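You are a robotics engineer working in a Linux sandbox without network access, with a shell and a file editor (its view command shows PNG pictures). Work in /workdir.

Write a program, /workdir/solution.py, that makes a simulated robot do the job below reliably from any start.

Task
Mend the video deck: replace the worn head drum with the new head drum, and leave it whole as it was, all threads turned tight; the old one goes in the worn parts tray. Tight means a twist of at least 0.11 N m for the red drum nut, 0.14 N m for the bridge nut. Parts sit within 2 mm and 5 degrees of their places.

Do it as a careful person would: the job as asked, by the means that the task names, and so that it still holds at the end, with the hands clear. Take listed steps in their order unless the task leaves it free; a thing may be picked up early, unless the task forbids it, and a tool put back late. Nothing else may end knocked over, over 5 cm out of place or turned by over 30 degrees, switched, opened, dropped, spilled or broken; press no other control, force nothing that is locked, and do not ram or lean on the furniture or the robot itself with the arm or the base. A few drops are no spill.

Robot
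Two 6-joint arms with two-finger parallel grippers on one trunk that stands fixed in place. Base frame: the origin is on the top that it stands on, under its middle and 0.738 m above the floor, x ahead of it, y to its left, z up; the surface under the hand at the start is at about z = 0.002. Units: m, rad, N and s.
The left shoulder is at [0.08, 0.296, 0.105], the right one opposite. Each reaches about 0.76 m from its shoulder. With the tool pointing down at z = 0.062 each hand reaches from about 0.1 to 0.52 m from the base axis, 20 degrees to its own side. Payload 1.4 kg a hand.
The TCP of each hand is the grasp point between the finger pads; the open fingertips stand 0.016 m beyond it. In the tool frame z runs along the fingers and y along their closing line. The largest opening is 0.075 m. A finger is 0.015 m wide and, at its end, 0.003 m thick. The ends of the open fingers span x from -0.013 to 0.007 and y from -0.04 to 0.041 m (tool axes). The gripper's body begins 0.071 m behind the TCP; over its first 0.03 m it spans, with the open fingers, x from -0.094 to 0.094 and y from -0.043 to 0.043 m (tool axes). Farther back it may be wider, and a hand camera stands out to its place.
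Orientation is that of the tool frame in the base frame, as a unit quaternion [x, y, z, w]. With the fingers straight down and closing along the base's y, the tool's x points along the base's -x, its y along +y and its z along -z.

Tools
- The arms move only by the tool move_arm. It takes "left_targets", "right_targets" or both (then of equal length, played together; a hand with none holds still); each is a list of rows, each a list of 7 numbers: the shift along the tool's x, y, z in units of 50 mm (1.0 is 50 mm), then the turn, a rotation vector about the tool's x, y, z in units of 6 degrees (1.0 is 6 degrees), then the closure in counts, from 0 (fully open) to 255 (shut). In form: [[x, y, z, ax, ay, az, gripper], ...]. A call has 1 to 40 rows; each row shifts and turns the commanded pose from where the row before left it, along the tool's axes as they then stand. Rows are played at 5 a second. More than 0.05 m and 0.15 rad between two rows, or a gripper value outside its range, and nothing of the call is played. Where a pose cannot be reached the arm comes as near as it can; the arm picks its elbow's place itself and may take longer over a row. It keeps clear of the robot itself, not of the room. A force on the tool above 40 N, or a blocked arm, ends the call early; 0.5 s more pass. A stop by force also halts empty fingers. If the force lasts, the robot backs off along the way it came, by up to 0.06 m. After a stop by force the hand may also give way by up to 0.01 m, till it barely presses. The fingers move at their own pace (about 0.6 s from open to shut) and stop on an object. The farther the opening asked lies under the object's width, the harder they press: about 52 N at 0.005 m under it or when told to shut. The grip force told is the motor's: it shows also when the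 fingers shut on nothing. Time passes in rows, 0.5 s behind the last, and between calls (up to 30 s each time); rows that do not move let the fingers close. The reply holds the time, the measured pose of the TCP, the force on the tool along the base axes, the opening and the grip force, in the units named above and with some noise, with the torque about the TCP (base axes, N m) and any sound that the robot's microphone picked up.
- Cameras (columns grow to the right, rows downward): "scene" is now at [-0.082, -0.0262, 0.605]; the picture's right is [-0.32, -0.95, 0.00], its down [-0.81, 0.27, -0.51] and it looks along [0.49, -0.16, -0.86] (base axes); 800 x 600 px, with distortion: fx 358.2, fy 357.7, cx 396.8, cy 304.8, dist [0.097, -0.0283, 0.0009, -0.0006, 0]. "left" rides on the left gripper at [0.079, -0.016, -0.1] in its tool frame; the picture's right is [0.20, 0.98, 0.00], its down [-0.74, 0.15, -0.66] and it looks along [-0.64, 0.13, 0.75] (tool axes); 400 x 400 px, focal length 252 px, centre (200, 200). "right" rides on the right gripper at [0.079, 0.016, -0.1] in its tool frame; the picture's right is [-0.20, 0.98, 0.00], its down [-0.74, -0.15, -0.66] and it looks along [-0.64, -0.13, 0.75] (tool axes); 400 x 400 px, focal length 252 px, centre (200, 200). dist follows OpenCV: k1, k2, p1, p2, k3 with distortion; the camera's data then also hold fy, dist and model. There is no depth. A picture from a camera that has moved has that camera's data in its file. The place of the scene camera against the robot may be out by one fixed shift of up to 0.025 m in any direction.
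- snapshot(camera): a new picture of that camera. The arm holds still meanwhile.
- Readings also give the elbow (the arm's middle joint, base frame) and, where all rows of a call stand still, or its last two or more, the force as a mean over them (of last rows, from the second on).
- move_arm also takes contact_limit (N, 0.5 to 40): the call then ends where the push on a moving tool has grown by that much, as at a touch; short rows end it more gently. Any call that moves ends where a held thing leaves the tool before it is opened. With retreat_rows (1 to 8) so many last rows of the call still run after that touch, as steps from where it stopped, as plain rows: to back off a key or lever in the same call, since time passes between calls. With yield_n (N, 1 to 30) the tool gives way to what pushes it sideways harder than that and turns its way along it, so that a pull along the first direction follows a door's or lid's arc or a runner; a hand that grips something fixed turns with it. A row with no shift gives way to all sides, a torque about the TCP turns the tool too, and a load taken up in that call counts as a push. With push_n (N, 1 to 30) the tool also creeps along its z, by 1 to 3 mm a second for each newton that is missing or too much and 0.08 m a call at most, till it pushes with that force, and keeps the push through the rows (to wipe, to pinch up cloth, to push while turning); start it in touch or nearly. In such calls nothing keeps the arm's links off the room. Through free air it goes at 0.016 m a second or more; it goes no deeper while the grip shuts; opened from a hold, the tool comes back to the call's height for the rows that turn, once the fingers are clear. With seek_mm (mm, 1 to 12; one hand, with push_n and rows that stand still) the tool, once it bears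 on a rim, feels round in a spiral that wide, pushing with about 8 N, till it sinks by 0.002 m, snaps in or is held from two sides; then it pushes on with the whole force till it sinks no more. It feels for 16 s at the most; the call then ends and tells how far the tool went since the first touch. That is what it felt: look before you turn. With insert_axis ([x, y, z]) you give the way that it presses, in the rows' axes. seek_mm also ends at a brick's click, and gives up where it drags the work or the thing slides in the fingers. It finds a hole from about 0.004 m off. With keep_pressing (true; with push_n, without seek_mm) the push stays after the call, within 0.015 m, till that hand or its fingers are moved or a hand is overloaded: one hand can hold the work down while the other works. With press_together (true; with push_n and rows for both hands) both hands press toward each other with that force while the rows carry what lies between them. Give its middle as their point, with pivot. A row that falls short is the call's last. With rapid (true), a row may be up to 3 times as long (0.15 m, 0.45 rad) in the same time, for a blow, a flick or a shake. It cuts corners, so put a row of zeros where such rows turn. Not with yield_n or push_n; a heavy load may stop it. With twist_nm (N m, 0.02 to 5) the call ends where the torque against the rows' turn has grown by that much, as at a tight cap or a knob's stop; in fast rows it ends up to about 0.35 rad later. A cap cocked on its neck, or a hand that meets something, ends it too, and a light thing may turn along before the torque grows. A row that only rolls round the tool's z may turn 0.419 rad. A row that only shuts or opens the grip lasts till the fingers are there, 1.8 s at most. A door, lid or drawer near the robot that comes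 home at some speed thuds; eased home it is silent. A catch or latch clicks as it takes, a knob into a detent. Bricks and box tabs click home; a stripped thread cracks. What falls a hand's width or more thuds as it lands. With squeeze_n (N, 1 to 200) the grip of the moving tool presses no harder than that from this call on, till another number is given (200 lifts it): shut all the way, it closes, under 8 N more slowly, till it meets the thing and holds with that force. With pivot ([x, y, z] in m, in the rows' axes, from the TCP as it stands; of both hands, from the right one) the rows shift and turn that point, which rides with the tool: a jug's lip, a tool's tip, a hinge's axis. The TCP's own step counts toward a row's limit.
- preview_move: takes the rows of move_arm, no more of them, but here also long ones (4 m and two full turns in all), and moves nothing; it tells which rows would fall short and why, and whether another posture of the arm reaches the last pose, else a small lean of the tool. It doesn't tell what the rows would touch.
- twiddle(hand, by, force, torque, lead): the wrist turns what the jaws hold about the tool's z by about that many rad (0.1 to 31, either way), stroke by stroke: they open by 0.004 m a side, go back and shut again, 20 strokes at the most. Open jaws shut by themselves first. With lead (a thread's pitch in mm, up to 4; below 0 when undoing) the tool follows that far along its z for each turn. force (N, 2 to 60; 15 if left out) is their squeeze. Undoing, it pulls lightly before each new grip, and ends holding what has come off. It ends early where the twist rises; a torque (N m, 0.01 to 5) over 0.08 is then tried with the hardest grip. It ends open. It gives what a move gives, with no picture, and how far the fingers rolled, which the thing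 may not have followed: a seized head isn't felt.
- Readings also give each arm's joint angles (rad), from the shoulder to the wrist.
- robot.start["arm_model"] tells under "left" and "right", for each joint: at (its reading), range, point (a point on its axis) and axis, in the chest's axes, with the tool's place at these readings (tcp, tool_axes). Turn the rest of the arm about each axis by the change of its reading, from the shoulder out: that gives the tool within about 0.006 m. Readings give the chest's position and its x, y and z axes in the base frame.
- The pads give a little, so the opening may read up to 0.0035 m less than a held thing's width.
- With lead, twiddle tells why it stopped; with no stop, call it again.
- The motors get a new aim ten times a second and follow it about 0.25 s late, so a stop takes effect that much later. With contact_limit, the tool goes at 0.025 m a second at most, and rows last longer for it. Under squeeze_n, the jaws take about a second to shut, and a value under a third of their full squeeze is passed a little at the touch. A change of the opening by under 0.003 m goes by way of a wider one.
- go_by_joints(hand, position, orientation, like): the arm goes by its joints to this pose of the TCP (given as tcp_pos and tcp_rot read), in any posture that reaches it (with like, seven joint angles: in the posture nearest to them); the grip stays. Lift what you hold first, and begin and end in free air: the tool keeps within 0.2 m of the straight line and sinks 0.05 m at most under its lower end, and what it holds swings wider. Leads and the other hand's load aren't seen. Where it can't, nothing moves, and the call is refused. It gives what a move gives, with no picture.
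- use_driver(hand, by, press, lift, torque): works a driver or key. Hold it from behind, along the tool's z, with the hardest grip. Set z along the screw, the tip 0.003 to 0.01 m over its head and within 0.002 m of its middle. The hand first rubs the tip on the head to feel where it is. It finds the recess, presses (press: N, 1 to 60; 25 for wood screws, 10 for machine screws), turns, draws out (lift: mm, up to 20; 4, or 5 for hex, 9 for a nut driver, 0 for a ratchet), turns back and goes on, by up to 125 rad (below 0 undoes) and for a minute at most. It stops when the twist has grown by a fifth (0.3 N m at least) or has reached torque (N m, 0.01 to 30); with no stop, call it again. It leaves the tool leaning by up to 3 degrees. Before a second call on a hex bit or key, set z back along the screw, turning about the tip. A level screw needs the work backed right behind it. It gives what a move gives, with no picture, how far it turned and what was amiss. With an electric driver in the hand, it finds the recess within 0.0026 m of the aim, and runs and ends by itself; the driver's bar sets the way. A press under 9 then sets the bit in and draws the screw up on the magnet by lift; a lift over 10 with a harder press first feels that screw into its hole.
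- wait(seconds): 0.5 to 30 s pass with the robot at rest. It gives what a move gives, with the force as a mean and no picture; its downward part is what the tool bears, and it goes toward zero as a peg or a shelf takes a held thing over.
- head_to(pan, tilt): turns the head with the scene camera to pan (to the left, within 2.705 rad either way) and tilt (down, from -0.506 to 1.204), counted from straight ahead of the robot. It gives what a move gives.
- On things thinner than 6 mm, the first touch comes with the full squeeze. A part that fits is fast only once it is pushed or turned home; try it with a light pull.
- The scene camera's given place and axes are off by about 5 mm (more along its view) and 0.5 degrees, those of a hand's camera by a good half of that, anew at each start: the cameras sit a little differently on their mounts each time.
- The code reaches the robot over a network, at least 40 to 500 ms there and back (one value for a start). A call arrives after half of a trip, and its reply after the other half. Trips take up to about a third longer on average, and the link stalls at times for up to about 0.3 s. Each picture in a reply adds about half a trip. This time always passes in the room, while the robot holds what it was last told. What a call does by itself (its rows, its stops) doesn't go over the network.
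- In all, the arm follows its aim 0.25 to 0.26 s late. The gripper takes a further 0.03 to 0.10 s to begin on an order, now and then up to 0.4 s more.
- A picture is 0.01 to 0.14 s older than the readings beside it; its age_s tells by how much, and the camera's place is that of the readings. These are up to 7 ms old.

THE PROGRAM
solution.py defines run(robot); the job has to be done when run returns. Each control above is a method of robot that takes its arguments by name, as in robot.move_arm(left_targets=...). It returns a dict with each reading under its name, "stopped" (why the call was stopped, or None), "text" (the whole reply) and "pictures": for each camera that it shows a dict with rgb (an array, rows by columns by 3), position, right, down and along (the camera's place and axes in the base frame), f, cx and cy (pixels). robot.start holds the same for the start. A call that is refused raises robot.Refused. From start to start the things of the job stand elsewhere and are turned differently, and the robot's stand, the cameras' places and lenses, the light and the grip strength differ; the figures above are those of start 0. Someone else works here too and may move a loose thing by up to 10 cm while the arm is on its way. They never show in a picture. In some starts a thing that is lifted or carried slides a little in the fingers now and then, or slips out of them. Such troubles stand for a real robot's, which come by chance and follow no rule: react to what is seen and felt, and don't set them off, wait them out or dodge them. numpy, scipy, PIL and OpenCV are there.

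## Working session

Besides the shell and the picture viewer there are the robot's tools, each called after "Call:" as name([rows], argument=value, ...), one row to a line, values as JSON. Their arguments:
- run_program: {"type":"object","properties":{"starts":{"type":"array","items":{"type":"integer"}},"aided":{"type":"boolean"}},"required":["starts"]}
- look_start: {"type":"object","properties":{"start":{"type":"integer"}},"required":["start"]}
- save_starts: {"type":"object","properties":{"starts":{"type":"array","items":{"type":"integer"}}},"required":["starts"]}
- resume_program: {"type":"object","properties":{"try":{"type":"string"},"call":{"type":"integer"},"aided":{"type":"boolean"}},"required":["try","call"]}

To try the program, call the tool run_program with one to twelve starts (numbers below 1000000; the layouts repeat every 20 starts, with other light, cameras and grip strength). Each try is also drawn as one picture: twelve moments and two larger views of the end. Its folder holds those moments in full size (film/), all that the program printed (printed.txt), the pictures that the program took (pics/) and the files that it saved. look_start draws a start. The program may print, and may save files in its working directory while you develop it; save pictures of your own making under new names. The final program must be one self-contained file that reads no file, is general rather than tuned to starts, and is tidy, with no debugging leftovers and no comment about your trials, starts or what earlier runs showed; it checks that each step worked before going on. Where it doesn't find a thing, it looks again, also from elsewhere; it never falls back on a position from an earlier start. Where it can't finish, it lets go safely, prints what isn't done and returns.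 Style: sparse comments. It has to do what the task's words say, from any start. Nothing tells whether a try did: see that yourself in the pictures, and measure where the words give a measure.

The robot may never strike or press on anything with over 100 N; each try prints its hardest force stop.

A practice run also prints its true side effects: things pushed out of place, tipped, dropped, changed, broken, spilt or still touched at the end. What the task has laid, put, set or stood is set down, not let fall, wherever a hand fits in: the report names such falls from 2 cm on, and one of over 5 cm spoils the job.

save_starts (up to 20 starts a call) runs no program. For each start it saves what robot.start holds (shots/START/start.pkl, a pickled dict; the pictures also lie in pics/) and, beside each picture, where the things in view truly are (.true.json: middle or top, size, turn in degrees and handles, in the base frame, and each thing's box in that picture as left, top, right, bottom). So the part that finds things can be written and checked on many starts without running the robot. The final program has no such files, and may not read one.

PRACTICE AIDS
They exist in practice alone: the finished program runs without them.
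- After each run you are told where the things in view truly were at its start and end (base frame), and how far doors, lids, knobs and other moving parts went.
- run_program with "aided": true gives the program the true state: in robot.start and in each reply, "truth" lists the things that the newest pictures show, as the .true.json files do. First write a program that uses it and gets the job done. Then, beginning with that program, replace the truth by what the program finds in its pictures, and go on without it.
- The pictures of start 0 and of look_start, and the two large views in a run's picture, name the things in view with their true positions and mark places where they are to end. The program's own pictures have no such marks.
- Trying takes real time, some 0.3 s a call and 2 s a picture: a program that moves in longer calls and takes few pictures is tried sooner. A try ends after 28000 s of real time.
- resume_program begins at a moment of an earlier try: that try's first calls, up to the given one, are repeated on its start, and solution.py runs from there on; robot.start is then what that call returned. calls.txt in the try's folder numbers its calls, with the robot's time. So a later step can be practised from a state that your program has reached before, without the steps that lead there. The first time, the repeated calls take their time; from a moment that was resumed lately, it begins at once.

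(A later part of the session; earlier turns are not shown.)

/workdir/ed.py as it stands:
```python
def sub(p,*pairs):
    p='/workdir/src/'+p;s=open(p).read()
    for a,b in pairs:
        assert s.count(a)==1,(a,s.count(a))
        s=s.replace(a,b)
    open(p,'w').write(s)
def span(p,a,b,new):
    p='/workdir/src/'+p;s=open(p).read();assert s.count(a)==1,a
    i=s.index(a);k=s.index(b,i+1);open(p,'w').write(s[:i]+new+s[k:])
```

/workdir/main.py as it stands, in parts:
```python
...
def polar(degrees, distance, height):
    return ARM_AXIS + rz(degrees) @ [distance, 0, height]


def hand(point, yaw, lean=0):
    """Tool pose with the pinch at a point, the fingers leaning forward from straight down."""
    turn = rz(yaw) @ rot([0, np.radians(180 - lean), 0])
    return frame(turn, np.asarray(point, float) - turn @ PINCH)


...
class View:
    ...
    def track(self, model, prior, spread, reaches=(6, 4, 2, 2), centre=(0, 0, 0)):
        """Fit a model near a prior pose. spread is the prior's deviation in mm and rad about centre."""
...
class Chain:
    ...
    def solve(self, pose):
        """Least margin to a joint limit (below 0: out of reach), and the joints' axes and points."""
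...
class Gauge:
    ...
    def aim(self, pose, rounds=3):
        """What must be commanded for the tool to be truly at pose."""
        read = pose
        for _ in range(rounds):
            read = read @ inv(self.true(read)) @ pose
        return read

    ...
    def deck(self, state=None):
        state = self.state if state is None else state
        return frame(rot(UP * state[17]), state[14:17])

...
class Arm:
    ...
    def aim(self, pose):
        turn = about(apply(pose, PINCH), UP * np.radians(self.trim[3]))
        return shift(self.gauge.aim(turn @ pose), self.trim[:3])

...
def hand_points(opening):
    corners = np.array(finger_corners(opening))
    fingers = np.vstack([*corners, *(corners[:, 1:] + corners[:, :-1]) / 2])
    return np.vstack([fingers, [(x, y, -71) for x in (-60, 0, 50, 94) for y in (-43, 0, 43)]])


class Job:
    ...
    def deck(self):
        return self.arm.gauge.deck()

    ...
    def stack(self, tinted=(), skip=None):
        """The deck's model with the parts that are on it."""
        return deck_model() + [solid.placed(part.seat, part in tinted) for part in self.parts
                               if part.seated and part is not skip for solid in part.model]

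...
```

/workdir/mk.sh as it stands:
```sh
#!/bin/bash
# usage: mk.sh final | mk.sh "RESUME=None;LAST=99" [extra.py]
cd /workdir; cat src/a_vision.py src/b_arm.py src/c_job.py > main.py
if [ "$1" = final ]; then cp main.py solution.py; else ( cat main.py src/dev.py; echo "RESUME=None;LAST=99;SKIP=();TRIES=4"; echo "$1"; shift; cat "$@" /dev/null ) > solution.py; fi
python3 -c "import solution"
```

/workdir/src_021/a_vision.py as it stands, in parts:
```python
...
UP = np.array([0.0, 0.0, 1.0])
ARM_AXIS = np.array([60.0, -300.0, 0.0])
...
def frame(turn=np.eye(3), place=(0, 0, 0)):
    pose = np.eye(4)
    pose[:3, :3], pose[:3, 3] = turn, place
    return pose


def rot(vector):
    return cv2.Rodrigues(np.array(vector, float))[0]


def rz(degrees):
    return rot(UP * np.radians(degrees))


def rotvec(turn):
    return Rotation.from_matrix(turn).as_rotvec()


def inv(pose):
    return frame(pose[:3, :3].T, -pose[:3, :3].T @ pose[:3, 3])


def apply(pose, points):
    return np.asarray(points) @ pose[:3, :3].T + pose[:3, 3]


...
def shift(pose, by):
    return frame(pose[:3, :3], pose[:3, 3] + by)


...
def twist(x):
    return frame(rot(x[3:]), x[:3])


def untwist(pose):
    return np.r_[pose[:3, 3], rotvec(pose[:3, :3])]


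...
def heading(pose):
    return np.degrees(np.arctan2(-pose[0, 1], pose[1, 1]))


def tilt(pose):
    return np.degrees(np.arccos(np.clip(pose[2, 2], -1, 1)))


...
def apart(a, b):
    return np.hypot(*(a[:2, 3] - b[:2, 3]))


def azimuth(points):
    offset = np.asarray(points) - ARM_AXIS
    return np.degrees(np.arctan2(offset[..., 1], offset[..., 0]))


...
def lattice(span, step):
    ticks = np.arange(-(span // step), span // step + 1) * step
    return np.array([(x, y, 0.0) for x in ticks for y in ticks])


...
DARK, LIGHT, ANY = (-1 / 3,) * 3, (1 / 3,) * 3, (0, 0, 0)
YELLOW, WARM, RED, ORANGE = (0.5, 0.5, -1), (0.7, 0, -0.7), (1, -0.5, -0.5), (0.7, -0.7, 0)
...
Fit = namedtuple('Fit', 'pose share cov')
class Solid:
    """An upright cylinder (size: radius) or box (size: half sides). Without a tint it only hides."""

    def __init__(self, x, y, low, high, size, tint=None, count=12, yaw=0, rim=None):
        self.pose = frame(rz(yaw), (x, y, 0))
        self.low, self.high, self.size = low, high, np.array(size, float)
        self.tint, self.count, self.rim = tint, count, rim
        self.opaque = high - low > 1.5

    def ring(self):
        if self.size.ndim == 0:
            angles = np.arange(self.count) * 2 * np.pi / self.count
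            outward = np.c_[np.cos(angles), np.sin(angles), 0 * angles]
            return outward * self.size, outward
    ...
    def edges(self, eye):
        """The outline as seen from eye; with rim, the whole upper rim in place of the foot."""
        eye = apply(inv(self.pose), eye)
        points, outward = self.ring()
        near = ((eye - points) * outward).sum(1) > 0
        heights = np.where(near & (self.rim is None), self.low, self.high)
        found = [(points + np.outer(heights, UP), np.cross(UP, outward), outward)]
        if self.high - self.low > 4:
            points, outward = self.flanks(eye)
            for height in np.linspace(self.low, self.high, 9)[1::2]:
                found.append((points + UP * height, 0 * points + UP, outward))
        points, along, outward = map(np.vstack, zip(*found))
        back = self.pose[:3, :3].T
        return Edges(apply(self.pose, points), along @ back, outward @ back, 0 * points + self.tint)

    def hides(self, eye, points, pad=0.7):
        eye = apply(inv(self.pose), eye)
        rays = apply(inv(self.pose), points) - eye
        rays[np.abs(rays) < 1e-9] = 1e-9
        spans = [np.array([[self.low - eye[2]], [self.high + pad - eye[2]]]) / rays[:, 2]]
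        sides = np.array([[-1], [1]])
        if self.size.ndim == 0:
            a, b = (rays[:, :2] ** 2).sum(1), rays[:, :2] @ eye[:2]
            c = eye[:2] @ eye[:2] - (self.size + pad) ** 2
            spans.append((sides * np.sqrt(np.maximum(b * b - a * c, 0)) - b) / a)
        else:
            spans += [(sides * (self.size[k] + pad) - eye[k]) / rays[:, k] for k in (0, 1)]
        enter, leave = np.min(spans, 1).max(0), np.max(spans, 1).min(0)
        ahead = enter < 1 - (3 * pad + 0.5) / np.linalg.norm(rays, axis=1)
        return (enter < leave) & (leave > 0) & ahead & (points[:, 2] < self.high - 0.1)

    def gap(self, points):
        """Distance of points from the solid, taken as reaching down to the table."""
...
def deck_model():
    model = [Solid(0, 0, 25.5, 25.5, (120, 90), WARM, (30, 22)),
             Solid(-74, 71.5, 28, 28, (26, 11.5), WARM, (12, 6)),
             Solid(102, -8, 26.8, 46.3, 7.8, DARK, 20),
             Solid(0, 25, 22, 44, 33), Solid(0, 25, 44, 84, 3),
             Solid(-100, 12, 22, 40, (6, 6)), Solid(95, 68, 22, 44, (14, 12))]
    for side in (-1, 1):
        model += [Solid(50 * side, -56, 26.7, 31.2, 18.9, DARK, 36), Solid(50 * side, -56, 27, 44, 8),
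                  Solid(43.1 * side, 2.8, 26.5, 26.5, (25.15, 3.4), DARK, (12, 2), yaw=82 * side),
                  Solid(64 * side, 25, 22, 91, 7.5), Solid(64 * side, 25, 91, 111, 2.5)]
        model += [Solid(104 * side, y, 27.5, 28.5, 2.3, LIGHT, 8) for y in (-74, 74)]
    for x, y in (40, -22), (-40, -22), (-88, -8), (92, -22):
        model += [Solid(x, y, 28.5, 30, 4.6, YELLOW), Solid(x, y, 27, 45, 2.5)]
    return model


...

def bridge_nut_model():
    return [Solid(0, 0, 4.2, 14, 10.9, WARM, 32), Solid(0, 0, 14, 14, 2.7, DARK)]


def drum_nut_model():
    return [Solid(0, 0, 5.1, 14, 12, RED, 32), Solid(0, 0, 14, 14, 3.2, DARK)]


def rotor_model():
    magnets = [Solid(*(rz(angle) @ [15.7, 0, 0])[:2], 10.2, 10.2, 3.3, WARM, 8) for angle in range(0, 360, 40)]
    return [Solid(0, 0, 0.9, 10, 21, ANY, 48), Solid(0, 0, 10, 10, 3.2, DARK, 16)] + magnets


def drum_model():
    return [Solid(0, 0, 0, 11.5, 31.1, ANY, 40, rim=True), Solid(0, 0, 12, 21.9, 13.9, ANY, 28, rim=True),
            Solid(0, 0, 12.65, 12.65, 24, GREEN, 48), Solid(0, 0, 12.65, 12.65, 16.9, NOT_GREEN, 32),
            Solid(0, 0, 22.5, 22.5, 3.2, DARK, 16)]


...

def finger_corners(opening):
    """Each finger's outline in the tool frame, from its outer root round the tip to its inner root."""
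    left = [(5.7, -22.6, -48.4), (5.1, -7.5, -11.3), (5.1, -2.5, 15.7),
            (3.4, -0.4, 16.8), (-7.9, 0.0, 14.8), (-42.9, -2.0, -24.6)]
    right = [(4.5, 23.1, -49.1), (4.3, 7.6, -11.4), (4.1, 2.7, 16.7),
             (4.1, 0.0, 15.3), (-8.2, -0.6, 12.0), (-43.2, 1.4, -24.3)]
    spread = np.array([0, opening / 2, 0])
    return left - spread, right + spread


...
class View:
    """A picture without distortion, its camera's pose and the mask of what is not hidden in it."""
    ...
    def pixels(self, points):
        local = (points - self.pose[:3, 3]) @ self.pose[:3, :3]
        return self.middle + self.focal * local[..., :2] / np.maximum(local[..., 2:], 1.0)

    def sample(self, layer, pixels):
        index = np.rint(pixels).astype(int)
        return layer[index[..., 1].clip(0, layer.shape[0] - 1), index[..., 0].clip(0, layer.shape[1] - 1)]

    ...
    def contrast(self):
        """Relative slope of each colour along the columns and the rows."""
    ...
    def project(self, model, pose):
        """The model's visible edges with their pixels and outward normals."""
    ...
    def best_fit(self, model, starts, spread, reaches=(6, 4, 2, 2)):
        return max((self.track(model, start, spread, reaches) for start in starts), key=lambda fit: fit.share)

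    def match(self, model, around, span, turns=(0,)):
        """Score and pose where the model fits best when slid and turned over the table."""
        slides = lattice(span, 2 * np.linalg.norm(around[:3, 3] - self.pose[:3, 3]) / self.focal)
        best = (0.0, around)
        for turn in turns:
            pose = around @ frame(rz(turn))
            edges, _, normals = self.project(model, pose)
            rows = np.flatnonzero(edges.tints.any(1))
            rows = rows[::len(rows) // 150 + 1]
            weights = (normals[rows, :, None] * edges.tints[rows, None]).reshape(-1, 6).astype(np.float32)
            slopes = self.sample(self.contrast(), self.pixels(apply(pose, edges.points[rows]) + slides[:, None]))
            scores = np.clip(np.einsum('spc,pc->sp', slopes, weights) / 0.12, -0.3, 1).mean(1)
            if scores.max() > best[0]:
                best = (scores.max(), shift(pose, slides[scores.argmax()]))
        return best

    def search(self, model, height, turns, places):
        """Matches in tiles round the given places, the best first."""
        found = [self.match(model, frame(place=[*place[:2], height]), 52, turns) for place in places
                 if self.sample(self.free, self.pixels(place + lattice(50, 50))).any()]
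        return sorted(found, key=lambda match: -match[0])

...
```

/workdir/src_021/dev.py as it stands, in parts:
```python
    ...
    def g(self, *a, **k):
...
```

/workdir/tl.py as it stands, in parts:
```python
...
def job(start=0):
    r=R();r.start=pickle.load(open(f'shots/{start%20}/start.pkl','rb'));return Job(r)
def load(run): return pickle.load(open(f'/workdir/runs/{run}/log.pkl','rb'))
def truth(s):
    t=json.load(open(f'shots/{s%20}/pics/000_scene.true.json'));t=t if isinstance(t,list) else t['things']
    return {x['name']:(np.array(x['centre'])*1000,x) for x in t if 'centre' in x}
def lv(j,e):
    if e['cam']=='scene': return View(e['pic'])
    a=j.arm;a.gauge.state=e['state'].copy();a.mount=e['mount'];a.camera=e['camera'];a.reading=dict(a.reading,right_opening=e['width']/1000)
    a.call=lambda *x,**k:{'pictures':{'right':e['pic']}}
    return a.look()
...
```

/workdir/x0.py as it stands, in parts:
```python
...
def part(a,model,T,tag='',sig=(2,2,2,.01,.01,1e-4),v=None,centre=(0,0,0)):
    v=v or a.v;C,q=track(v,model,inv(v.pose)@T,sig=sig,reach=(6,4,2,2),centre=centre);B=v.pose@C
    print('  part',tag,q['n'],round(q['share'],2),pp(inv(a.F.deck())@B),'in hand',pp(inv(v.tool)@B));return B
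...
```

View /workdir/v/a.png

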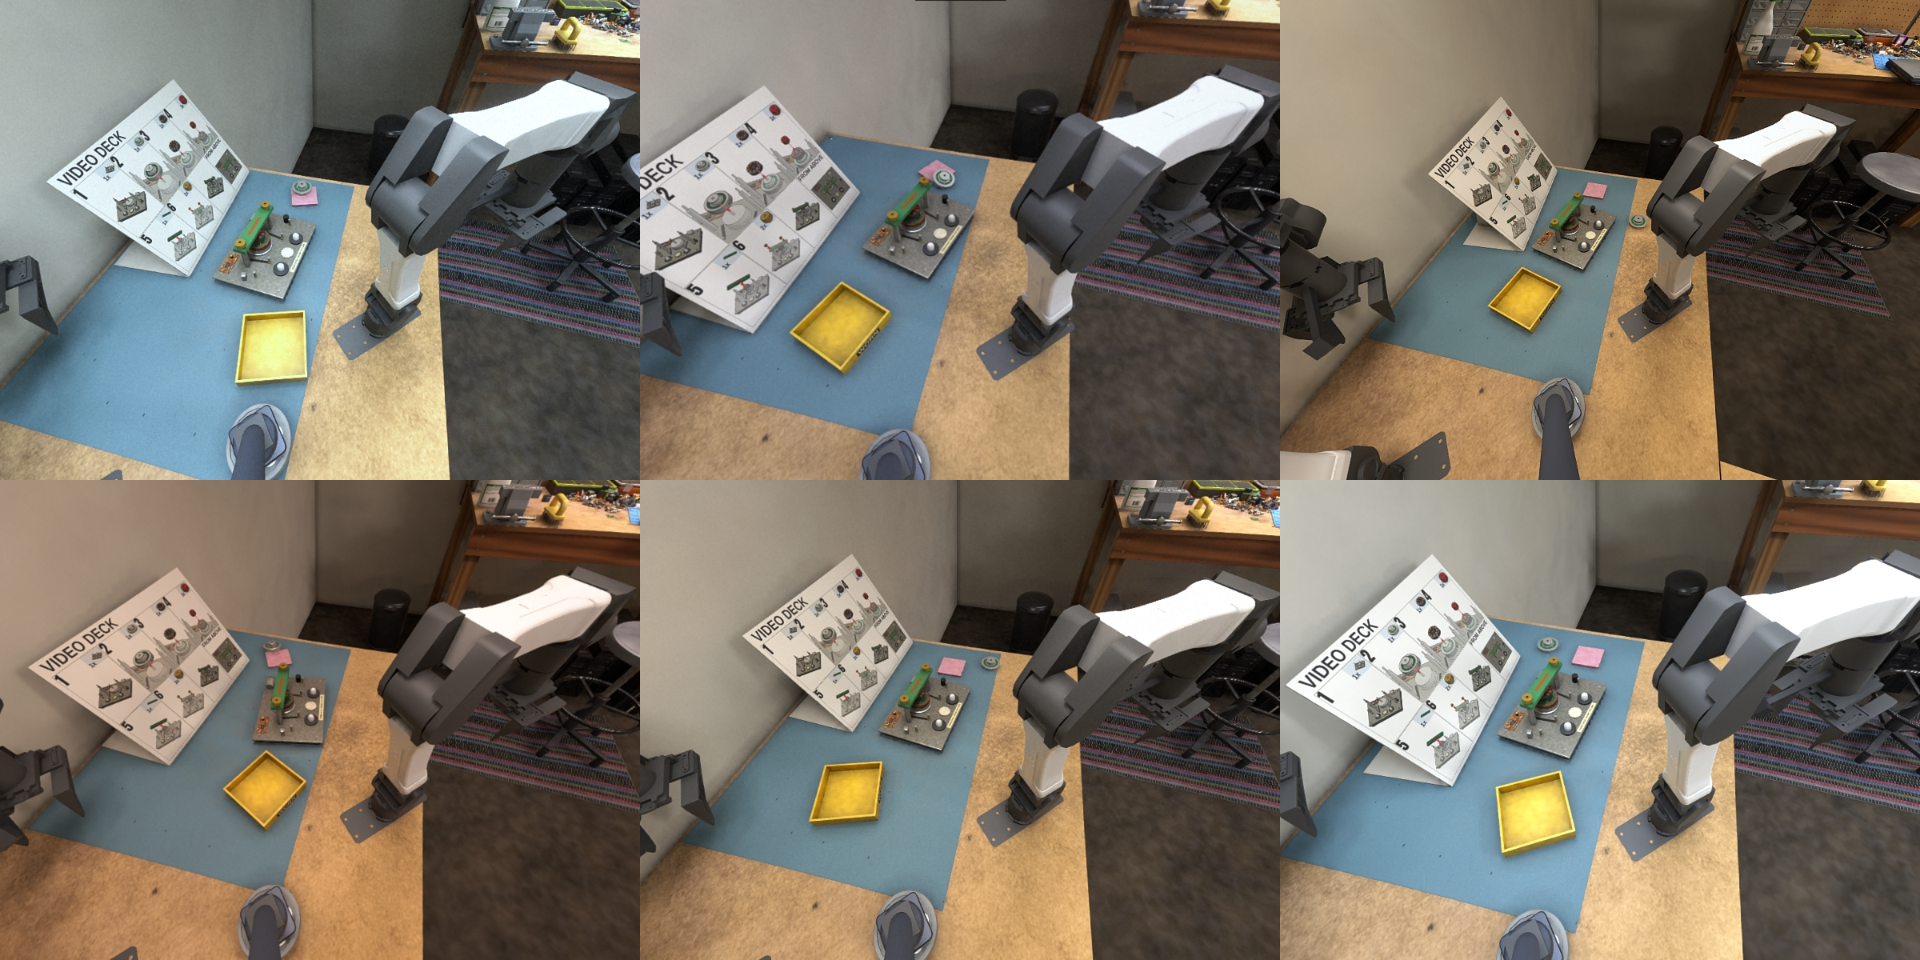

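```bash
cd /workdir; cat > p21.py <<'E'
from ed import *
sub('a_vision.py',
('''    """An upright cylinder (size: radius) or box (size: half sides). Without a tint it only hides."""

    def __init__(self, x, y, low, high, size, tint=None, count=12, yaw=0, rim=None):
        self.pose = frame(rz(yaw), (x, y, 0))
''','''    """A cylinder (size: radius) or box (size: half sides). Without a tint it only hides."""

    def __init__(self, x, y, low, high, size, tint=None, count=12, turn=np.eye(3), rim=False):
        self.pose = frame(turn, (x, y, 0))
'''),
('''        """The outline as seen from eye; with rim, the whole upper rim in place of the foot."""
''','''        """The outline as seen from eye; from above with rim, the whole upper rim in place of the foot."""
'''),
('''        heights = np.where(near & (self.rim is None), self.low, self.high)
        found = [(points + np.outer(heights, UP), np.cross(UP, outward), outward)]
''','''        near &= not (self.rim and eye[2] > self.high)
        found = []
        for height, way in (self.high, 1), (self.low, -1):
            rows = near != (way * (eye[2] - height) > 0)
            found.append((points[rows] + UP * height, outward[rows] @ rz(-90), outward[rows] + UP * way * self.opaque))
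'''),
('''        rays = apply(inv(self.pose), points) - eye
''','''        points = apply(inv(self.pose), points)
        rays = points - eye
'''),
('''        return (enter < leave) & (leave > 0) & ahead & (points[:, 2] < self.high - 0.1)
''','''        passes = (np.minimum(points[:, 2], eye[2]) < self.high - 0.1) & (np.maximum(points[:, 2], eye[2]) > self.low + 0.1)
        return (enter < leave) & (leave > 0) & ahead & passes
'''),
('DARK, (12, 2), yaw=82 * side)','DARK, (12, 2), rz(82 * side))'),
('''    return [Solid(0, 0, 4.2, 14, 10.9, WARM, 32), Solid(0, 0, 14, 14, 2.7, DARK)]
''','''    return [Solid(0, 0, 4.2, 14, 10.9, WARM, 32), Solid(0, 0, 0, 4.2, 6.4, ANY, 20), *bore(0, 14, 2.7, 12)]
'''),
('''    return [Solid(0, 0, 5.1, 14, 12, RED, 32), Solid(0, 0, 14, 14, 3.2, DARK)]
''','''    return [Solid(0, 0, 5.1, 14, 12, RED, 32), Solid(0, 0, 0, 5.1, 6.9, ANY, 20), *bore(0, 14, 3.2, 12)]
'''),
('''def bridge_nut_model():''','''def bore(low, high, size, count=16):
    return [Solid(0, 0, height, height, size, DARK, count) for height in (low, high)]


def bridge_nut_model():'''),
('''Solid(0, 0, 10, 10, 3.2, DARK, 16)] + magnets''','''*bore(0.9, 10, 3.2), *magnets]'''),
('''            Solid(0, 0, 22.5, 22.5, 3.2, DARK, 16)]
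''','''            *bore(0, 22.5, 3.2)]
'''),
('''def finger_corners(opening):''','''def leaflet_model():
    """The leaning board, from the middle of its foot, and its printed part."""
    board, drawings = (Solid(0, 0, 0, 0, (210 - margin, 161 - margin), LIGHT, 20, rot([0.96, 0, 0])) for margin in (0, 15))
    for solid in board, drawings:
        solid.pose = solid.pose @ frame(place=(0, 161, 0))
    drawings.tint = None
    return [board, drawings]


def finger_corners(opening):'''),
)
span('a_vision.py','    def match(self','    def search(self','''    def scores(self, model, pose, slides):
        """How well the model fits when slid by each of slides. Tinted edges count alone, if there are any."""
        edges, _, normals = self.project(model, pose)
        tinted = edges.tints.any(1)
        rows = np.flatnonzero(tinted | ~tinted.any())
        rows = rows[::len(rows) // 150 + 1]
        slopes = self.sample(self.contrast(), self.pixels(apply(pose, edges.points[rows]) + slides[:, None]))
        if tinted.any():
            weights = (normals[rows, :, None] * edges.tints[rows, None]).reshape(-1, 6).astype(np.float32)
            steps = np.einsum('spc,pc->sp', slopes, weights)
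        else:
            steps = slopes[..., :3] * normals[rows, :1] + slopes[..., 3:] * normals[rows, 1:]
            steps = 0.6 * np.linalg.norm(steps, axis=2) - 0.03
        return np.clip(steps / 0.12, -0.3, 1).mean(1)

    def match(self, model, around, span, turns=(0,)):
        """Score and pose where the model fits best when slid and turned over the table."""
        slides = lattice(span, 2 * np.linalg.norm(around[:3, 3] - self.pose[:3, 3]) / self.focal)
        best = (0.0, around)
        for turn in turns:
            pose = around @ frame(rz(turn))
            scores = self.scores(model, pose, slides)
            if scores.max() > best[0]:
                best = (scores.max(), shift(pose, slides[scores.argmax()]))
        return best

''')
E
python3 p21.py; ./mk.sh "TRIES=3"
cat > t16.py <<'E'
from tl import *
import sys
M=leaflet_model()
runs=sorted(glob.glob('runs/022_*')+glob.glob('runs/020_*')+glob.glob('runs/019_*')+glob.glob('runs/021_*')+glob.glob('runs/018_*'))
for r in runs[int(sys.argv[1])::2]:
    s=int(r.split('start')[1]);L=load(r[5:]);e=[e for e in L if e['cam']=='scene'][0];v=View(e['pic']);t0=time.time()
    c,t=truth(s)['video deck leaflet'];foot=c*[1,1,0]+rz(t['yaw'])@[0,-96,0]
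    places=[p for p in lattice(400,100)+[400,0,0] if 250<np.hypot(*p[:2])<750]
    found=[]
    for p in places:
        if v.sample(v.free,v.pixels(p)):
            face=np.degrees(np.arctan2(p[1]-ARM_AXIS[1],p[0]-ARM_AXIS[0]))-90
            found.append(v.match(M,frame(rz(face),p),52,range(-40,41,4)))
    found.sort(key=lambda m:-m[0])
    f=v.best_fit(M,[p for _,p in found[:3]],[10,10,10,.03,.01,.05],(10,6,3,2))
    far=[sc for sc,p in found if apart(p,f.pose)>120]
    print(r[5:],f'{found[0][0]:.2f} other {far[0]:.2f} share {f.share:.2f}',f.pose[:3,3]-foot,f'{heading(f.pose)-t["yaw"]:.1f} tilt {np.degrees(rotvec((rz(-heading(f.pose))@f.pose[:3,:3])))[0]:.1f} rel {t["yaw"]-azimuth(foot)+90:.0f} t {time.time()-t0:.0f}',flush=True)
E
export OMP_NUM_THREADS=1; python3 t16.py 0 > /tmp/a0 & python3 t16.py 1 > /tmp/a1; wait; sort /tmp/a0 /tmp/a1
```

```text
018_start1 0.55 other 0.39 share 0.38 [-3.85  8.69 -0.88] -6.1 tilt 0.3 rel 7 t 2
018_start4 0.56 other 0.40 share 0.44 [14.1  -9.84 -0.37] -3.9 tilt 0.5 rel 32 t 3
018_start5 0.53 other 0.40 share 0.39 [-15.09  -5.17  -1.05] -3.1 tilt 0.2 rel 24 t 3
018_start6 0.62 other 0.41 share 0.59 [-20.6  -11.16  -2.75] 0.1 tilt 0.8 rel 2 t 2
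019_start10 0.53 other 0.35 share 0.41 [13.63  4.42 -0.68] -3.7 tilt 0.8 rel 27 t 3
019_start7 0.61 other 0.36 share 0.42 [21.38  5.32 -0.56] -4.7 tilt 0.0 rel 25 t 3
019_start8 0.57 other 0.35 share 0.42 [ 7.43  3.41 -1.26] -3.2 tilt 0.4 rel 22 t 2
019_start9 0.60 other 0.37 share 0.57 [ -9.24 -19.3   -1.08] -0.1 tilt 2.6 rel 31 t 3
020_start11 0.59 other 0.38 share 0.42 [  8.24 -18.4   -0.73] -4.7 tilt -0.3 rel 25 t 3
020_start13 0.58 other 0.39 share 0.44 [ 1.12 -9.09 -0.34] -3.6 tilt -0.1 rel 27 t 2
020_start14 0.58 other 0.39 share 0.45 [21.57 -1.94 -2.31] -2.9 tilt 1.1 rel 21 t 2
020_start15 0.57 other 0.38 share 0.49 [ 6.64 -2.19 -3.37] -3.8 tilt 1.5 rel 35 t 3
020_start18 0.63 other 0.36 share 0.51 [-19.64  -0.73  -2.49] 0.3 tilt 0.9 rel 9 t 2
020_start19 0.56 other 0.37 share 0.46 [ 21.26 -11.97  -3.07] -3.5 tilt 1.1 rel 30 t 3
021_start0 0.55 other 0.38 share 0.44 [10.25 -6.65 -1.57] -3.4 tilt 0.9 rel 27 t 3
021_start10 0.55 other 0.34 share 0.41 [13.45  4.37 -1.14] -3.6 tilt 0.8 rel 27 t 3
021_start12 0.61 other 0.37 share 0.46 [ 16.45 -10.27   0.1 ] -3.1 tilt 0.2 rel 27 t 2
021_start13 0.60 other 0.36 share 0.44 [ 0.89 -9.1  -0.21] -3.5 tilt -0.0 rel 27 t 2
021_start15 0.57 other 0.37 share 0.46 [ 6.7  -2.18 -3.12] -3.8 tilt 1.5 rel 35 t 2
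021_start16 0.61 other 0.39 share 0.47 [  5.87 -22.85  -1.32] -3.8 tilt 0.6 rel 30 t 2
021_start17 0.68 other 0.37 share 0.46 [ -9.56 -14.19   0.72] -3.0 tilt 0.2 rel 17 t 2
021_start19 0.55 other 0.38 share 0.45 [ 21.05 -11.77  -2.57] -3.6 tilt 1.1 rel 30 t 2
021_start2 0.55 other 0.39 share 0.53 [29.49 -8.28 -3.62] -4.0 tilt 2.0 rel 40 t 3
021_start4 0.55 other 0.41 share 0.41 [33.87 -2.17 -4.29] -6.7 tilt 1.3 rel 32 t 3
021_start7 0.62 other 0.36 share 0.41 [21.31  5.3  -0.49] -4.7 tilt 0.1 rel 25 t 3
021_start9 0.59 other 0.37 share 0.59 [ -9.23 -19.09  -1.03] -0.1 tilt 2.8 rel 31 t 3
022_start40 0.65 other 0.37 share 0.59 [37.99 10.78 -6.87] 0.5 tilt -0.2 rel 27 t 3
022_start41 0.47 other 0.44 share 0.37 [17.88 17.6   1.9 ] -6.8 tilt -0.3 rel 7 t 3
022_start42 0.58 other 0.38 share 0.55 [ 20.36 -19.53  -3.37] -3.4 tilt 2.1 rel 40 t 2
022_start43 0.58 other 0.34 share 0.45 [-10.07 -16.4    0.11] -3.3 tilt 0.4 rel 16 t 3
022_start44 0.55 other 0.39 share 0.41 [20.01  3.93 -0.48] -6.0 tilt 0.1 rel 32 t 2
022_start45 0.57 other 0.35 share 0.40 [16.97  6.78 -1.89] -3.8 tilt 0.6 rel 24 t 4
022_start46 0.55 other 0.41 share 0.49 [-8.2  -8.49  0.71] -1.7 tilt 0.7 rel 2 t 3
022_start49 0.56 other 0.37 share 0.44 [  9.78 -10.03  -1.67] -3.3 tilt 1.3 rel 31 t 4
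022_start52 0.55 other 0.35 share 0.41 [ -2.81 -23.33  -1.72] -1.0 tilt 1.1 rel 27 t 4
022_start54 0.63 other 0.44 share 0.42 [-12.42 -27.06  -0.33] 0.1 tilt 0.8 rel 21 t 3
022_start56 0.66 other 0.38 share 0.45 [26.42 -9.67 -0.48] -3.9 tilt 0.6 rel 30 t 2
022_start57 0.58 other 0.39 share 0.45 [ 2.92  0.65 -1.18] -5.6 tilt 1.7 rel 17 t 2
```

```bash
cd /workdir; cat > t17.py <<'E'
from tl import *
runs=sorted(glob.glob('runs/022_*'))[:10]
V=[]
for r in runs:
    s=int(r.split('start')[1]);L=load(r[5:]);v=View(L[1]['pic']);c,t=truth(s)['video deck leaflet']
    d=truth(s)['video deck']; V.append((v,frame(rz(t['yaw']),c*[1,1,0]+rz(t['yaw'])@[0,-96,0])))
def model(w,h,a):
    b=Solid(0,0,0,0,(w,h),LIGHT,20,rot([np.radians(a),0,0]));b.pose=b.pose@frame(place=(0,h,0));return [b]
for h in (145,149,153,157):
  for a in (57,60,63,66):
    M=model(210,h,a);sh=[];dy=[]
    for v,p in V:
        p0=v.match(M,p,52,range(-4,5,2))[1];f=v.track(M,p0,[10,10,10,.01,.01,.05],(10,6,3,2));sh.append(f.share);dy.append(heading(f.pose)-heading(p))
    print(h,a,np.round(np.mean(sh),2),np.round(np.median(dy),1))
E
OMP_NUM_THREADS=1 python3 t17.py
```

```text
145 57 0.54 -2.9
145 60 0.76 -0.4
145 63 0.53 -0.2
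145 66 0.45 -0.2
149 57 0.54 -1.8
149 60 0.72 -1.0
149 63 0.52 -0.2
149 66 0.43 -0.2
153 57 0.61 -0.6
153 60 0.89 -0.9
153 63 0.71 -0.1
153 66 0.55 -0.1
157 57 0.59 -2.4
157 60 0.68 -0.8
157 63 0.62 -0.3
157 66 0.59 -0.1
```

```bash
cd /workdir; cat > p22.py <<'E'
from ed import *
span('a_vision.py','def leaflet_model','def finger_corners','''def leaflet_model():
    """The leaning board, from the middle of its foot, and its printed part."""
    model = [Solid(0, 0, 0, 0, (210, 152), LIGHT, 20), Solid(0, 0, 0, 0, (195, 137))]
    for solid in model:
        solid.pose = frame(rot([1.05, 0, 0])) @ frame(place=(0, 152, 0))
    return model


''')
E
python3 p22.py; ./mk.sh "TRIES=3"
cat > h0.py <<'E'
from tl import *
def tumbles(part):
    if part.period==180:
        return [rz(way)@rot([0,np.radians(p),0]) for way in range(0,180,5) for p in range(-30,31,15)]
    return [rz(way)@rot([0,np.radians(a),0]) for a in range(0,91,18) for way in np.linspace(0,360 if a<90 else 180,max(1,round((20 if a<90 else 10)*np.sin(np.radians(a)))),endpoint=False)]
RUST=(0.3,-0.5,-0.6)
def body(j,part):
    b=part.model[0];h=(b.high-b.low)/2
    tint={j.rotor:DARK,j.worn:RUST}.get(part,b.tint)
    return [Solid(0,0,-h,h,b.size,tint,24 if b.size.ndim==0 else (12,4))],frame(place=-UP*(b.low+h))
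def agreement(views,model,pose,slides):
    total,count=0,1
    for view in views:
        seen=view.sample(view.free,view.pixels(pose[:3,3]+slides))
        if seen.any(): total,count=total+seen*view.scores(model,pose,slides),count+seen
    return total/count
def fuse(views,model,pose,centre,turn=0.1):
    pivot=frame(place=centre)
    for spread,reaches in ((4,(5,3)),(3,(4,2)),(1.5,(3,2))):
        fits=[v.track(model,pose,[spread]*3+[spread/20]*2+[turn],reaches,centre) for v in views]
        fits=[f for f in fits if f.cov is not None]
        if not fits: return Fit(pose,0,None)
        ws=[(f.share**2+1e-6)*np.linalg.inv(f.cov+np.diag([1.5**2]*3+[.02**2]*3)) for f in fits]
        x=np.linalg.solve(sum(ws),sum(w@untwist(inv(pose@pivot)@f.pose@pivot) for w,f in zip(ws,fits)))
        pose=pose@pivot@twist(x)@inv(pivot)
    sh=sorted([f.share for f in fits])[::-1]
    return Fit(pose,sum(sh[:3])/3,sh)
def guesses(j,views,part,places):
    model,off=body(j,part);found=[];T=tumbles(part)
    for view in views:
        for place in places:
            if view.sample(view.free,view.pixels(place+lattice(30,30))).any():
                ms=sorted([view.match(model,frame(t,place),52) for t in T],key=lambda m:-m[0])[:6]
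                for sc,pose in ms:
                    if sc<0.3: continue
                    ray=view.pose[:3,3]-pose[:3,3];slides=np.outer(np.arange(4,115,2.5)-pose[2,3],ray/ray[2])
                    s=agreement(views,model,pose,slides)
                    found.append((s.max(),shift(pose,slides[s.argmax()])))
    found.sort(key=lambda m:-m[0]);out=[]
    for sc,pose in found:
        c=apply(inv(j.deck),pose[:3,3])
        if min(s.gap(c) for s in j.stack() if s.size.min()>4)>0 and all(np.linalg.norm(pose[:3,3]-o[:3,3])>15 for _,o in out): out.append((sc,pose))
    return out[:4]
def verify(j,views,part,pose):
    model,off=body(j,part)
    fits=[fuse(views,part.model,pose@frame(rot([f,0,0])@rz(t))@off,-off[:3,3],0.1 if part.period else 1e-4) for f in (0,np.pi) for t in (part.turns[::2] if part is j.rotor else [0])]
    return sorted(fits,key=lambda f:-f.share)
def cases():
    for s in (12,16,17,0,2,4,7,9,10,13,15,19):
        j=job(s);L=load(f'021_start{s}');seen={}
        if len(L)<14: continue
        for e in L[-14:]:
            for t in e['truth'] or []:
                if 'centre' in t and any(k in t['name'] for k in ('nut','rotor','worn head','earth')): seen[(t['name'],tuple(np.round(t['centre'],2)))]=t
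        vs=[lv(j,e) for e in L[-14:-1]];err=truth(s)['video deck'][0]*[1,1,0]-j.deck[:3,3]*[1,1,0]
        for p in j.parts: p.seated=False
        for n,(name,part) in enumerate((('drum rotor',j.rotor),('worn head drum',j.worn))):
            for t in seen.values():
                if t['name']==name and np.linalg.norm((np.array(t['centre'])*1000-err-(j.deck@part.seat)[:3,3])[:2])<4: part.seated=True
        for t in seen.values():
            part={'bridge nut':j.nuts[0],'red drum nut':j.drum_nut,'drum rotor':j.rotor,'worn head drum':j.worn,'earth bridge':j.bridge}.get(t['name'])
            if part and not part.seated: yield s,j,vs,part,np.array(t['centre'])*1000-err,t['tilt']
    for run,name,p,tl in (('020_start14','rotor',(505,-221,43),38),('022_start45','rotor',(453,-376,20),80),('022_start56','worn',(257,-78,20),150)):
        s=int(run.split('start')[1]);j=job(s);L=load(run);vs=[lv(j,e) for e in L[-13:] if e['cam']!='scene']
        for q in j.parts: q.seated=q is j.worn and name=='rotor'
        yield s,j,vs,getattr(j,name),np.array(p,float),tl
if __name__=='__main__':
    import sys
    for k,(s,j,vs,part,c,tl) in enumerate(cases()):
        if k%2!=int(sys.argv[1]): continue
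        t0=time.time();rng=np.random.default_rng(k)
        near=sorted([v for v in vs if v.sample(v.free,v.pixels(c))],key=lambda v:np.linalg.norm(v.pose[:3,3]-c))[:5]
        places=c*[1,1,0]+[*rng.uniform(-50,50,2),25]+lattice(100,100)
        G=guesses(j,near,part,places);t1=time.time();txt=''
        for sc,pose in G[:3]:
            F=verify(j,near,part,pose);f=F[0];o=[g for g in F if abs(tilt(g.pose)-tilt(f.pose))>20 or g.pose[:3,2]@f.pose[:3,2]<0]
            txt+=f' | {sc:.2f} d{np.linalg.norm(apply(f.pose,UP*(part.model[0].high if part not in (j.worn,) else 22)/2)-c):.0f} sh{f.share:.2f}/{o[0].share if o else 0:.2f} t{tilt(f.pose):.0f}'
        print(f'{s:2} {part.name[-8:]:8} z{c[2]:.0f} t{tl} v{len(near)} {t1-t0:.0f}+{time.time()-t1:.0f}s',txt,flush=True)
E
export OMP_NUM_THREADS=1; time (python3 h0.py 0 > /tmp/a0 & python3 h0.py 1 > /tmp/a1; wait); sort -n /tmp/a0 /tmp/a1
```

```text
 0 bridge   z97 t0 v5 42+0s  | 0.28 d14 sh0.47/0.44 t27 | 0.28 d273 sh0.33/0.26 t151 | 0.28 d16 sh0.70/0.62 t180
 0 drum nut z83 t0 v5 12+0s  | 0.67 d77 sh0.42/0.41 t54 | 0.51 d29 sh0.48/0.31 t129 | 0.49 d29 sh0.49/0.36 t129
 0 idge nut z115 t0 v5 10+0s  | 0.55 d4 sh0.43/0.37 t36 | 0.53 d281 sh0.38/0.36 t151 | 0.49 d46 sh0.43/0.31 t130
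 0 idge nut z115 t0 v5 10+0s  | 0.55 d84 sh0.45/0.31 t129 | 0.48 d187 sh0.17/0.16 t51 | 0.48 d201 sh0.18/0.17 t130
 2 bridge   z6 t0 v3 13+0s  | 0.58 d8 sh0.90/0.80 t179 | 0.43 d23 sh0.71/0.59 t174 | 0.40 d37 sh0.55/0.40 t179
 2 drum nut z89 t0 v5 12+0s  | 0.83 d2 sh0.98/0.54 t0 | 0.56 d101 sh0.42/0.41 t46 | 0.44 d38 sh0.36/0.33 t38
 2 idge nut z19 t0 v3 5+0s  | 0.67 d130 sh0.88/0.53 t6 | 0.66 d7 sh0.75/0.49 t14 | 0.62 d45 sh0.26/0.26 t109
 2 idge nut z19 t0 v4 4+0s  | 0.75 d5 sh0.97/0.57 t3 | 0.56 d128 sh0.50/0.25 t2 | 0.53 d84 sh0.18/0.16 t75
 4 bridge   z97 t0 v5 39+0s  | 0.30 d103 sh0.40/0.28 t149 | 0.30 d14 sh0.67/0.61 t170 | 0.29 d23 sh0.68/0.56 t178
 4 drum nut z83 t0 v5 12+0s  | 0.55 d29 sh0.36/0.25 t130 | 0.52 d12 sh0.44/0.37 t58 | 0.50 d21 sh0.30/0.28 t141
 4 idge nut z13 t90 v5 12+0s  | 0.54 d139 sh0.42/0.26 t131 | 0.54 d10 sh0.44/0.44 t146 | 0.47 d6 sh0.65/0.49 t36
 4 idge nut z33 t0 v5 10+0s  | 0.48 d81 sh0.28/0.16 t129 | 0.47 d62 sh0.47/0.45 t29 | 0.43 d91 sh0.33/0.25 t135
 7 bridge   z97 t0 v5 34+0s  | 0.33 d25 sh0.56/0.55 t168 | 0.30 d50 sh0.34/0.26 t149 | 0.29 d110 sh0.42/0.24 t147
 7 drum nut z83 t0 v5 11+0s  | 0.66 d110 sh0.61/0.60 t165 | 0.59 d19 sh0.45/0.34 t73 | 0.52 d27 sh0.30/0.29 t129
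 7 idge nut z115 t0 v5 7+0s  | 0.64 d6 sh0.72/0.57 t53 | 0.50 d136 sh0.51/0.44 t107 | 0.50 d102 sh0.48/0.43 t82
 7 idge nut z33 t180 v5 9+0s  | 0.74 d2 sh0.78/0.65 t51 | 0.50 d102 sh0.45/0.37 t87 | 0.42 d53 sh0.36/0.33 t89
 9 bridge   z97 t0 v5 33+0s  | 0.30 d64 sh0.34/0.22 t152 | 0.27 d93 sh0.29/0.20 t152 | 0.25 d17 sh0.63/0.55 t177
 9 drum nut z83 t0 v5 9+0s  | 0.65 d76 sh0.48/0.34 t70 | 0.53 d33 sh0.33/0.30 t127 | 0.49 d27 sh0.32/0.29 t127
 9 idge nut z115 t0 v5 10+0s  | 0.63 d47 sh0.42/0.27 t129 | 0.49 d67 sh0.41/0.25 t130 | 0.49 d73 sh0.48/0.35 t61
 9 idge nut z115 t0 v5 6+0s  | 0.51 d47 sh0.27/0.22 t129 | 0.51 d79 sh0.21/0.16 t55 | 0.49 d4 sh0.66/0.36 t69
10 bridge   z6 t3 v5 20+0s  | 0.56 d13 sh0.81/0.68 t176 | 0.55 d3 sh0.91/0.86 t173 | 0.49 d37 sh0.67/0.55 t173
10 drum nut z89 t0 v5 12+0s  | 0.83 d1 sh0.93/0.58 t3 | 0.75 d118 sh0.57/0.39 t91 | 0.68 d98 sh0.54/0.51 t91
10 idge nut z17 t3 v5 7+0s  | 0.83 d7 sh1.00/0.59 t4 | 0.68 d80 sh0.33/0.29 t109 | 0.68 d46 sh0.32/0.28 t109
10 idge nut z37 t90 v4 7+0s  | 0.77 d0 sh0.78/0.50 t89 | 0.67 d96 sh0.63/0.52 t76 | 0.61 d91 sh0.34/0.27 t101
12 bridge   z6 t0 v4 24+0s  | 0.48 d9 sh0.94/0.85 t173 | 0.47 d23 sh0.82/0.68 t166 | 0.44 d2 sh1.00/0.89 t2
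12 drum nut z14 t90 v5 10+0s  | 0.74 d1 sh0.98/0.62 t91 | 0.66 d187 sh0.78/0.52 t9 | 0.66 d12 sh0.60/0.59 t106
12 ead drum z40 t165 v5 9+0s  | 0.67 d2 sh0.91/0.38 t165 | 0.52 d186 sh0.35/0.27 t35 | 0.50 d159 sh0.42/0.19 t47
12 idge nut z7 t0 v5 7+0s  | 0.80 d0 sh0.92/0.55 t6 | 0.72 d192 sh0.58/0.57 t18 | 0.71 d187 sh0.76/0.69 t33
12 idge nut z7 t180 v3 4+0s  | 0.71 d3 sh0.70/0.67 t43 | 0.67 d153 sh0.86/0.54 t6 | 0.43 d103 sh0.27/0.25 t63
12 rotor    z47 t90 v5 11+1s  | 0.58 d209 sh0.47/0.28 t48 | 0.58 d191 sh0.43/0.26 t49 | 0.57 d177 sh0.43/0.26 t49
13 bridge   z6 t3 v5 22+0s  | 0.47 d9 sh0.73/0.66 t159 | 0.43 d12 sh0.65/0.65 t24 | 0.41 d12 sh0.98/0.94 t171
13 drum nut z89 t0 v5 12+0s  | 0.83 d1 sh0.99/0.58 t2 | 0.72 d178 sh0.67/0.54 t85 | 0.61 d123 sh0.51/0.42 t71
13 idge nut z13 t90 v5 6+0s  | 0.77 d4 sh0.82/0.64 t89 | 0.65 d113 sh0.52/0.50 t157 | 0.61 d104 sh0.53/0.40 t69
13 idge nut z17 t3 v2 3+0s  | 0.58 d17 sh0.35/0.33 t144 | 0.58 d43 sh0.21/0.21 t67 | 0.55 d81 sh0.24/0.20 t113
14 rotor    z43 t38 v1 2+0s  | 0.43 d16 sh0.12/0.09 t143 | 0.40 d231 sh0.19/0.12 t39 | 0.40 d116 sh0.15/0.09 t127
15 bridge   z6 t3 v5 23+0s  | 0.52 d4 sh0.98/0.93 t177 | 0.50 d25 sh0.84/0.65 t168 | 0.42 d39 sh0.61/0.35 t156
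15 drum nut z88 t92 v5 11+0s  | 0.77 d93 sh0.50/0.41 t40 | 0.69 d4 sh0.46/0.42 t103 | 0.57 d130 sh0.34/0.25 t93
15 idge nut z17 t3 v3 3+0s  | 0.65 d1 sh0.88/0.47 t8 | 0.60 d84 sh0.17/0.17 t73 | 0.49 d131 sh0.22/0.15 t57
15 idge nut z36 t46 v5 10+0s  | 0.83 d1 sh0.62/0.46 t41 | 0.72 d92 sh0.50/0.41 t37 | 0.49 d260 sh0.48/0.46 t155
16 bridge   z6 t3 v4 20+0s  | 0.54 d4 sh0.92/0.90 t1 | 0.40 d12 sh0.77/0.66 t178 | 0.39 d28 sh0.51/0.39 t154
16 drum nut z88 t92 v5 10+0s  | 0.77 d4 sh0.68/0.49 t31 | 0.65 d136 sh0.58/0.50 t81 | 0.53 d104 sh0.53/0.40 t79
16 idge nut z17 t3 v3 4+0s  | 0.67 d8 sh0.88/0.49 t2 | 0.65 d77 sh0.30/0.21 t109 | 0.62 d61 sh0.28/0.25 t100
16 idge nut z9 t180 v5 8+0s  | 0.80 d138 sh0.82/0.67 t67 | 0.74 d2 sh0.86/0.80 t44 | 0.62 d32 sh0.53/0.49 t90
17 bridge   z6 t0 v4 21+0s  | 0.51 d3 sh0.93/0.85 t179 | 0.44 d31 sh0.75/0.60 t172 | 0.39 d14 sh0.83/0.67 t179
17 drum nut z89 t0 v5 14+0s  | 0.83 d1 sh0.96/0.56 t2 | 0.59 d116 sh0.44/0.42 t58 | 0.51 d138 sh0.56/0.50 t108
17 idge nut z19 t0 v3 4+0s  | 0.75 d9 sh0.95/0.54 t2 | 0.67 d124 sh0.51/0.27 t1 | 0.64 d43 sh0.28/0.26 t107
17 idge nut z19 t0 v4 7+0s  | 0.79 d2 sh0.99/0.56 t4 | 0.67 d132 sh0.52/0.43 t42 | 0.54 d47 sh0.40/0.30 t94
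19 bridge   z97 t0 v5 34+0s  | 0.29 d14 sh0.58/0.56 t9 | 0.27 d36 sh0.58/0.42 t177 | 0.26 d222 sh0.28/0.18 t148
19 drum nut z83 t0 v5 10+0s  | 0.71 d73 sh0.43/0.40 t52 | 0.57 d28 sh0.31/0.28 t129 | 0.51 d27 sh0.30/0.22 t127
19 idge nut z110 t0 v5 9+0s  | 0.50 d2 sh0.68/0.58 t53 | 0.46 d210 sh0.34/0.22 t55 | 0.45 d47 sh0.39/0.28 t129
19 idge nut z115 t0 v5 8+0s  | 0.50 d51 sh0.33/0.24 t48 | 0.45 d185 sh0.17/0.12 t94 | 0.44 d71 sh0.29/0.29 t54
45 rotor    z20 t80 v5 8+1s  | 0.71 d19 sh0.81/0.53 t137 | 0.53 d56 sh0.42/0.24 t94 | 0.50 d74 sh0.41/0.24 t109
56 ead drum z20 t150 v4 9+0s  | 0.70 d8 sh0.52/0.26 t159 | 0.52 d140 sh0.43/0.40 t61 | 0.50 d128 sh0.52/0.31 t65
real	7m7.599s
user	11m26.197s
sys	0m0.526s
```

```bash
cd /workdir; cat > t18.py <<'E'
from tl import *
j=job(3);g=j.arm.gauge;print(g.chain.low,g.chain.high)
for r in (560,580,600,620,645,660,680,700):
    out=[]
    for m in (0.08,-0.1,-0.25):
        for lean in range(0,91):
            T=hand(polar(0,r,15),0,lean);mm,ax,pt=g.chain.solve(g.aim(T,1))
            if mm>m and mm!=-1: out.append((lean,round(apply(T,hand_points(75))[:,2].min())));break
    print(r,out)
for r in (230,300,380,450):
    for yaw in (0,30,60,90,110):
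        ok=[l for l in range(-60,61,3) if g.reaches(hand(polar(-20,r,12),-20+yaw,l),0.08)]
        print(r,yaw,ok[:1],ok[-1:],end=' | ')
    print()
E
OMP_NUM_THREADS=1 python3 t18.py; grep -h "choose_grasp [1-9][0-9]" runs/0{18,19,20,22}_*/out.txt | sort | awk '{print}' | tail -12; python3 - <<'E'
import re,glob
import numpy as np
R=[]
for f in glob.glob('/workdir/runs/0[12]*/out.txt'):
    for l in open(f):
        m=re.search(r'sight new head drum True.*-> \[\s*(\S+)\s+(\S+)',l)
        if m: R.append((round(np.hypot(float(m[1])-60,float(m[2])+300)),f.split('/')[3].split('_')[1]));break
print(sorted(set(R))[-14:])
E
```

```text
[-2.58 -1.54  0.03 -1.54  0.03 -2.06] [3.02 2.06 3.05 1.54 3.11 2.06]
560 [(24, 5), (22, 5), (21, 5)]
580 [(28, 5), (26, 5), (26, 5)]
600 [(32, 5), (31, 5), (30, 5)]
620 [(37, 5), (35, 5), (34, 5)]
645 [(42, 5), (41, 5), (40, 5)]
660 [(46, 1), (44, 5), (43, 5)]
680 [(51, -10), (49, -6), (48, -4)]
700 [(56, -21), (54, -16), (53, -14)]
230 0 [-33] [51] | 230 30 [-39] [60] | 230 60 [-51] [60] | 230 90 [-60] [39] | 230 110 [-60] [15] | 
300 0 [-24] [60] | 300 30 [-27] [60] | 300 60 [-39] [60] | 300 90 [-60] [42] | 300 110 [-60] [15] | 
380 0 [-12] [60] | 380 30 [-15] [60] | 380 60 [-24] [60] | 380 90 [-60] [48] | 380 110 [-60] [18] | 
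450 0 [0] [60] | 450 30 [-3] [60] | 450 60 [-9] [60] | 450 90 [-45] [48] | 450 110 [-60] [18] | 
 choose_grasp 15 [ 558.4 -398.6   30. ] [179.3  15.9 165. ]
 choose_grasp 15 [ 569.4 -317.4   29.4] [179.6  15.7 179.9]
 choose_grasp 21 [ 581.8 -433.2   29.2] [179.4  22.5 164.9]
 choose_grasp 33 [ 652.1 -370.5   17.9] [ 179.9   34.4 -164.8]
 choose_grasp 36 [ 603.  -331.1   27.6] [-175.1   20.6 -162.7]
 choose_grasp 36 [ 605.7 -330.2   28.4] [-175.1   20.8 -162.8]
 choose_grasp 36 [ 666.  -347.3   16.6] [-179.9   37.8 -164.7]
 choose_grasp 36 [ 666.6 -345.9   16.9] [-180.    37.1 -164.8]
 choose_grasp 54 [ 745.4 -315.1   15.1] [179.   55.  179.2]
[(495, 'start4'), (495, 'start44'), (496, 'start4'), (499, 'start18'), (512, 'start12'), (512, 'start52'), (514, 'start11'), (545, 'start8'), (548, 'start9'), (549, 'start49'), (600, 'start15'), (614, 'start45'), (614, 'start5'), (640, 'start3')]
```

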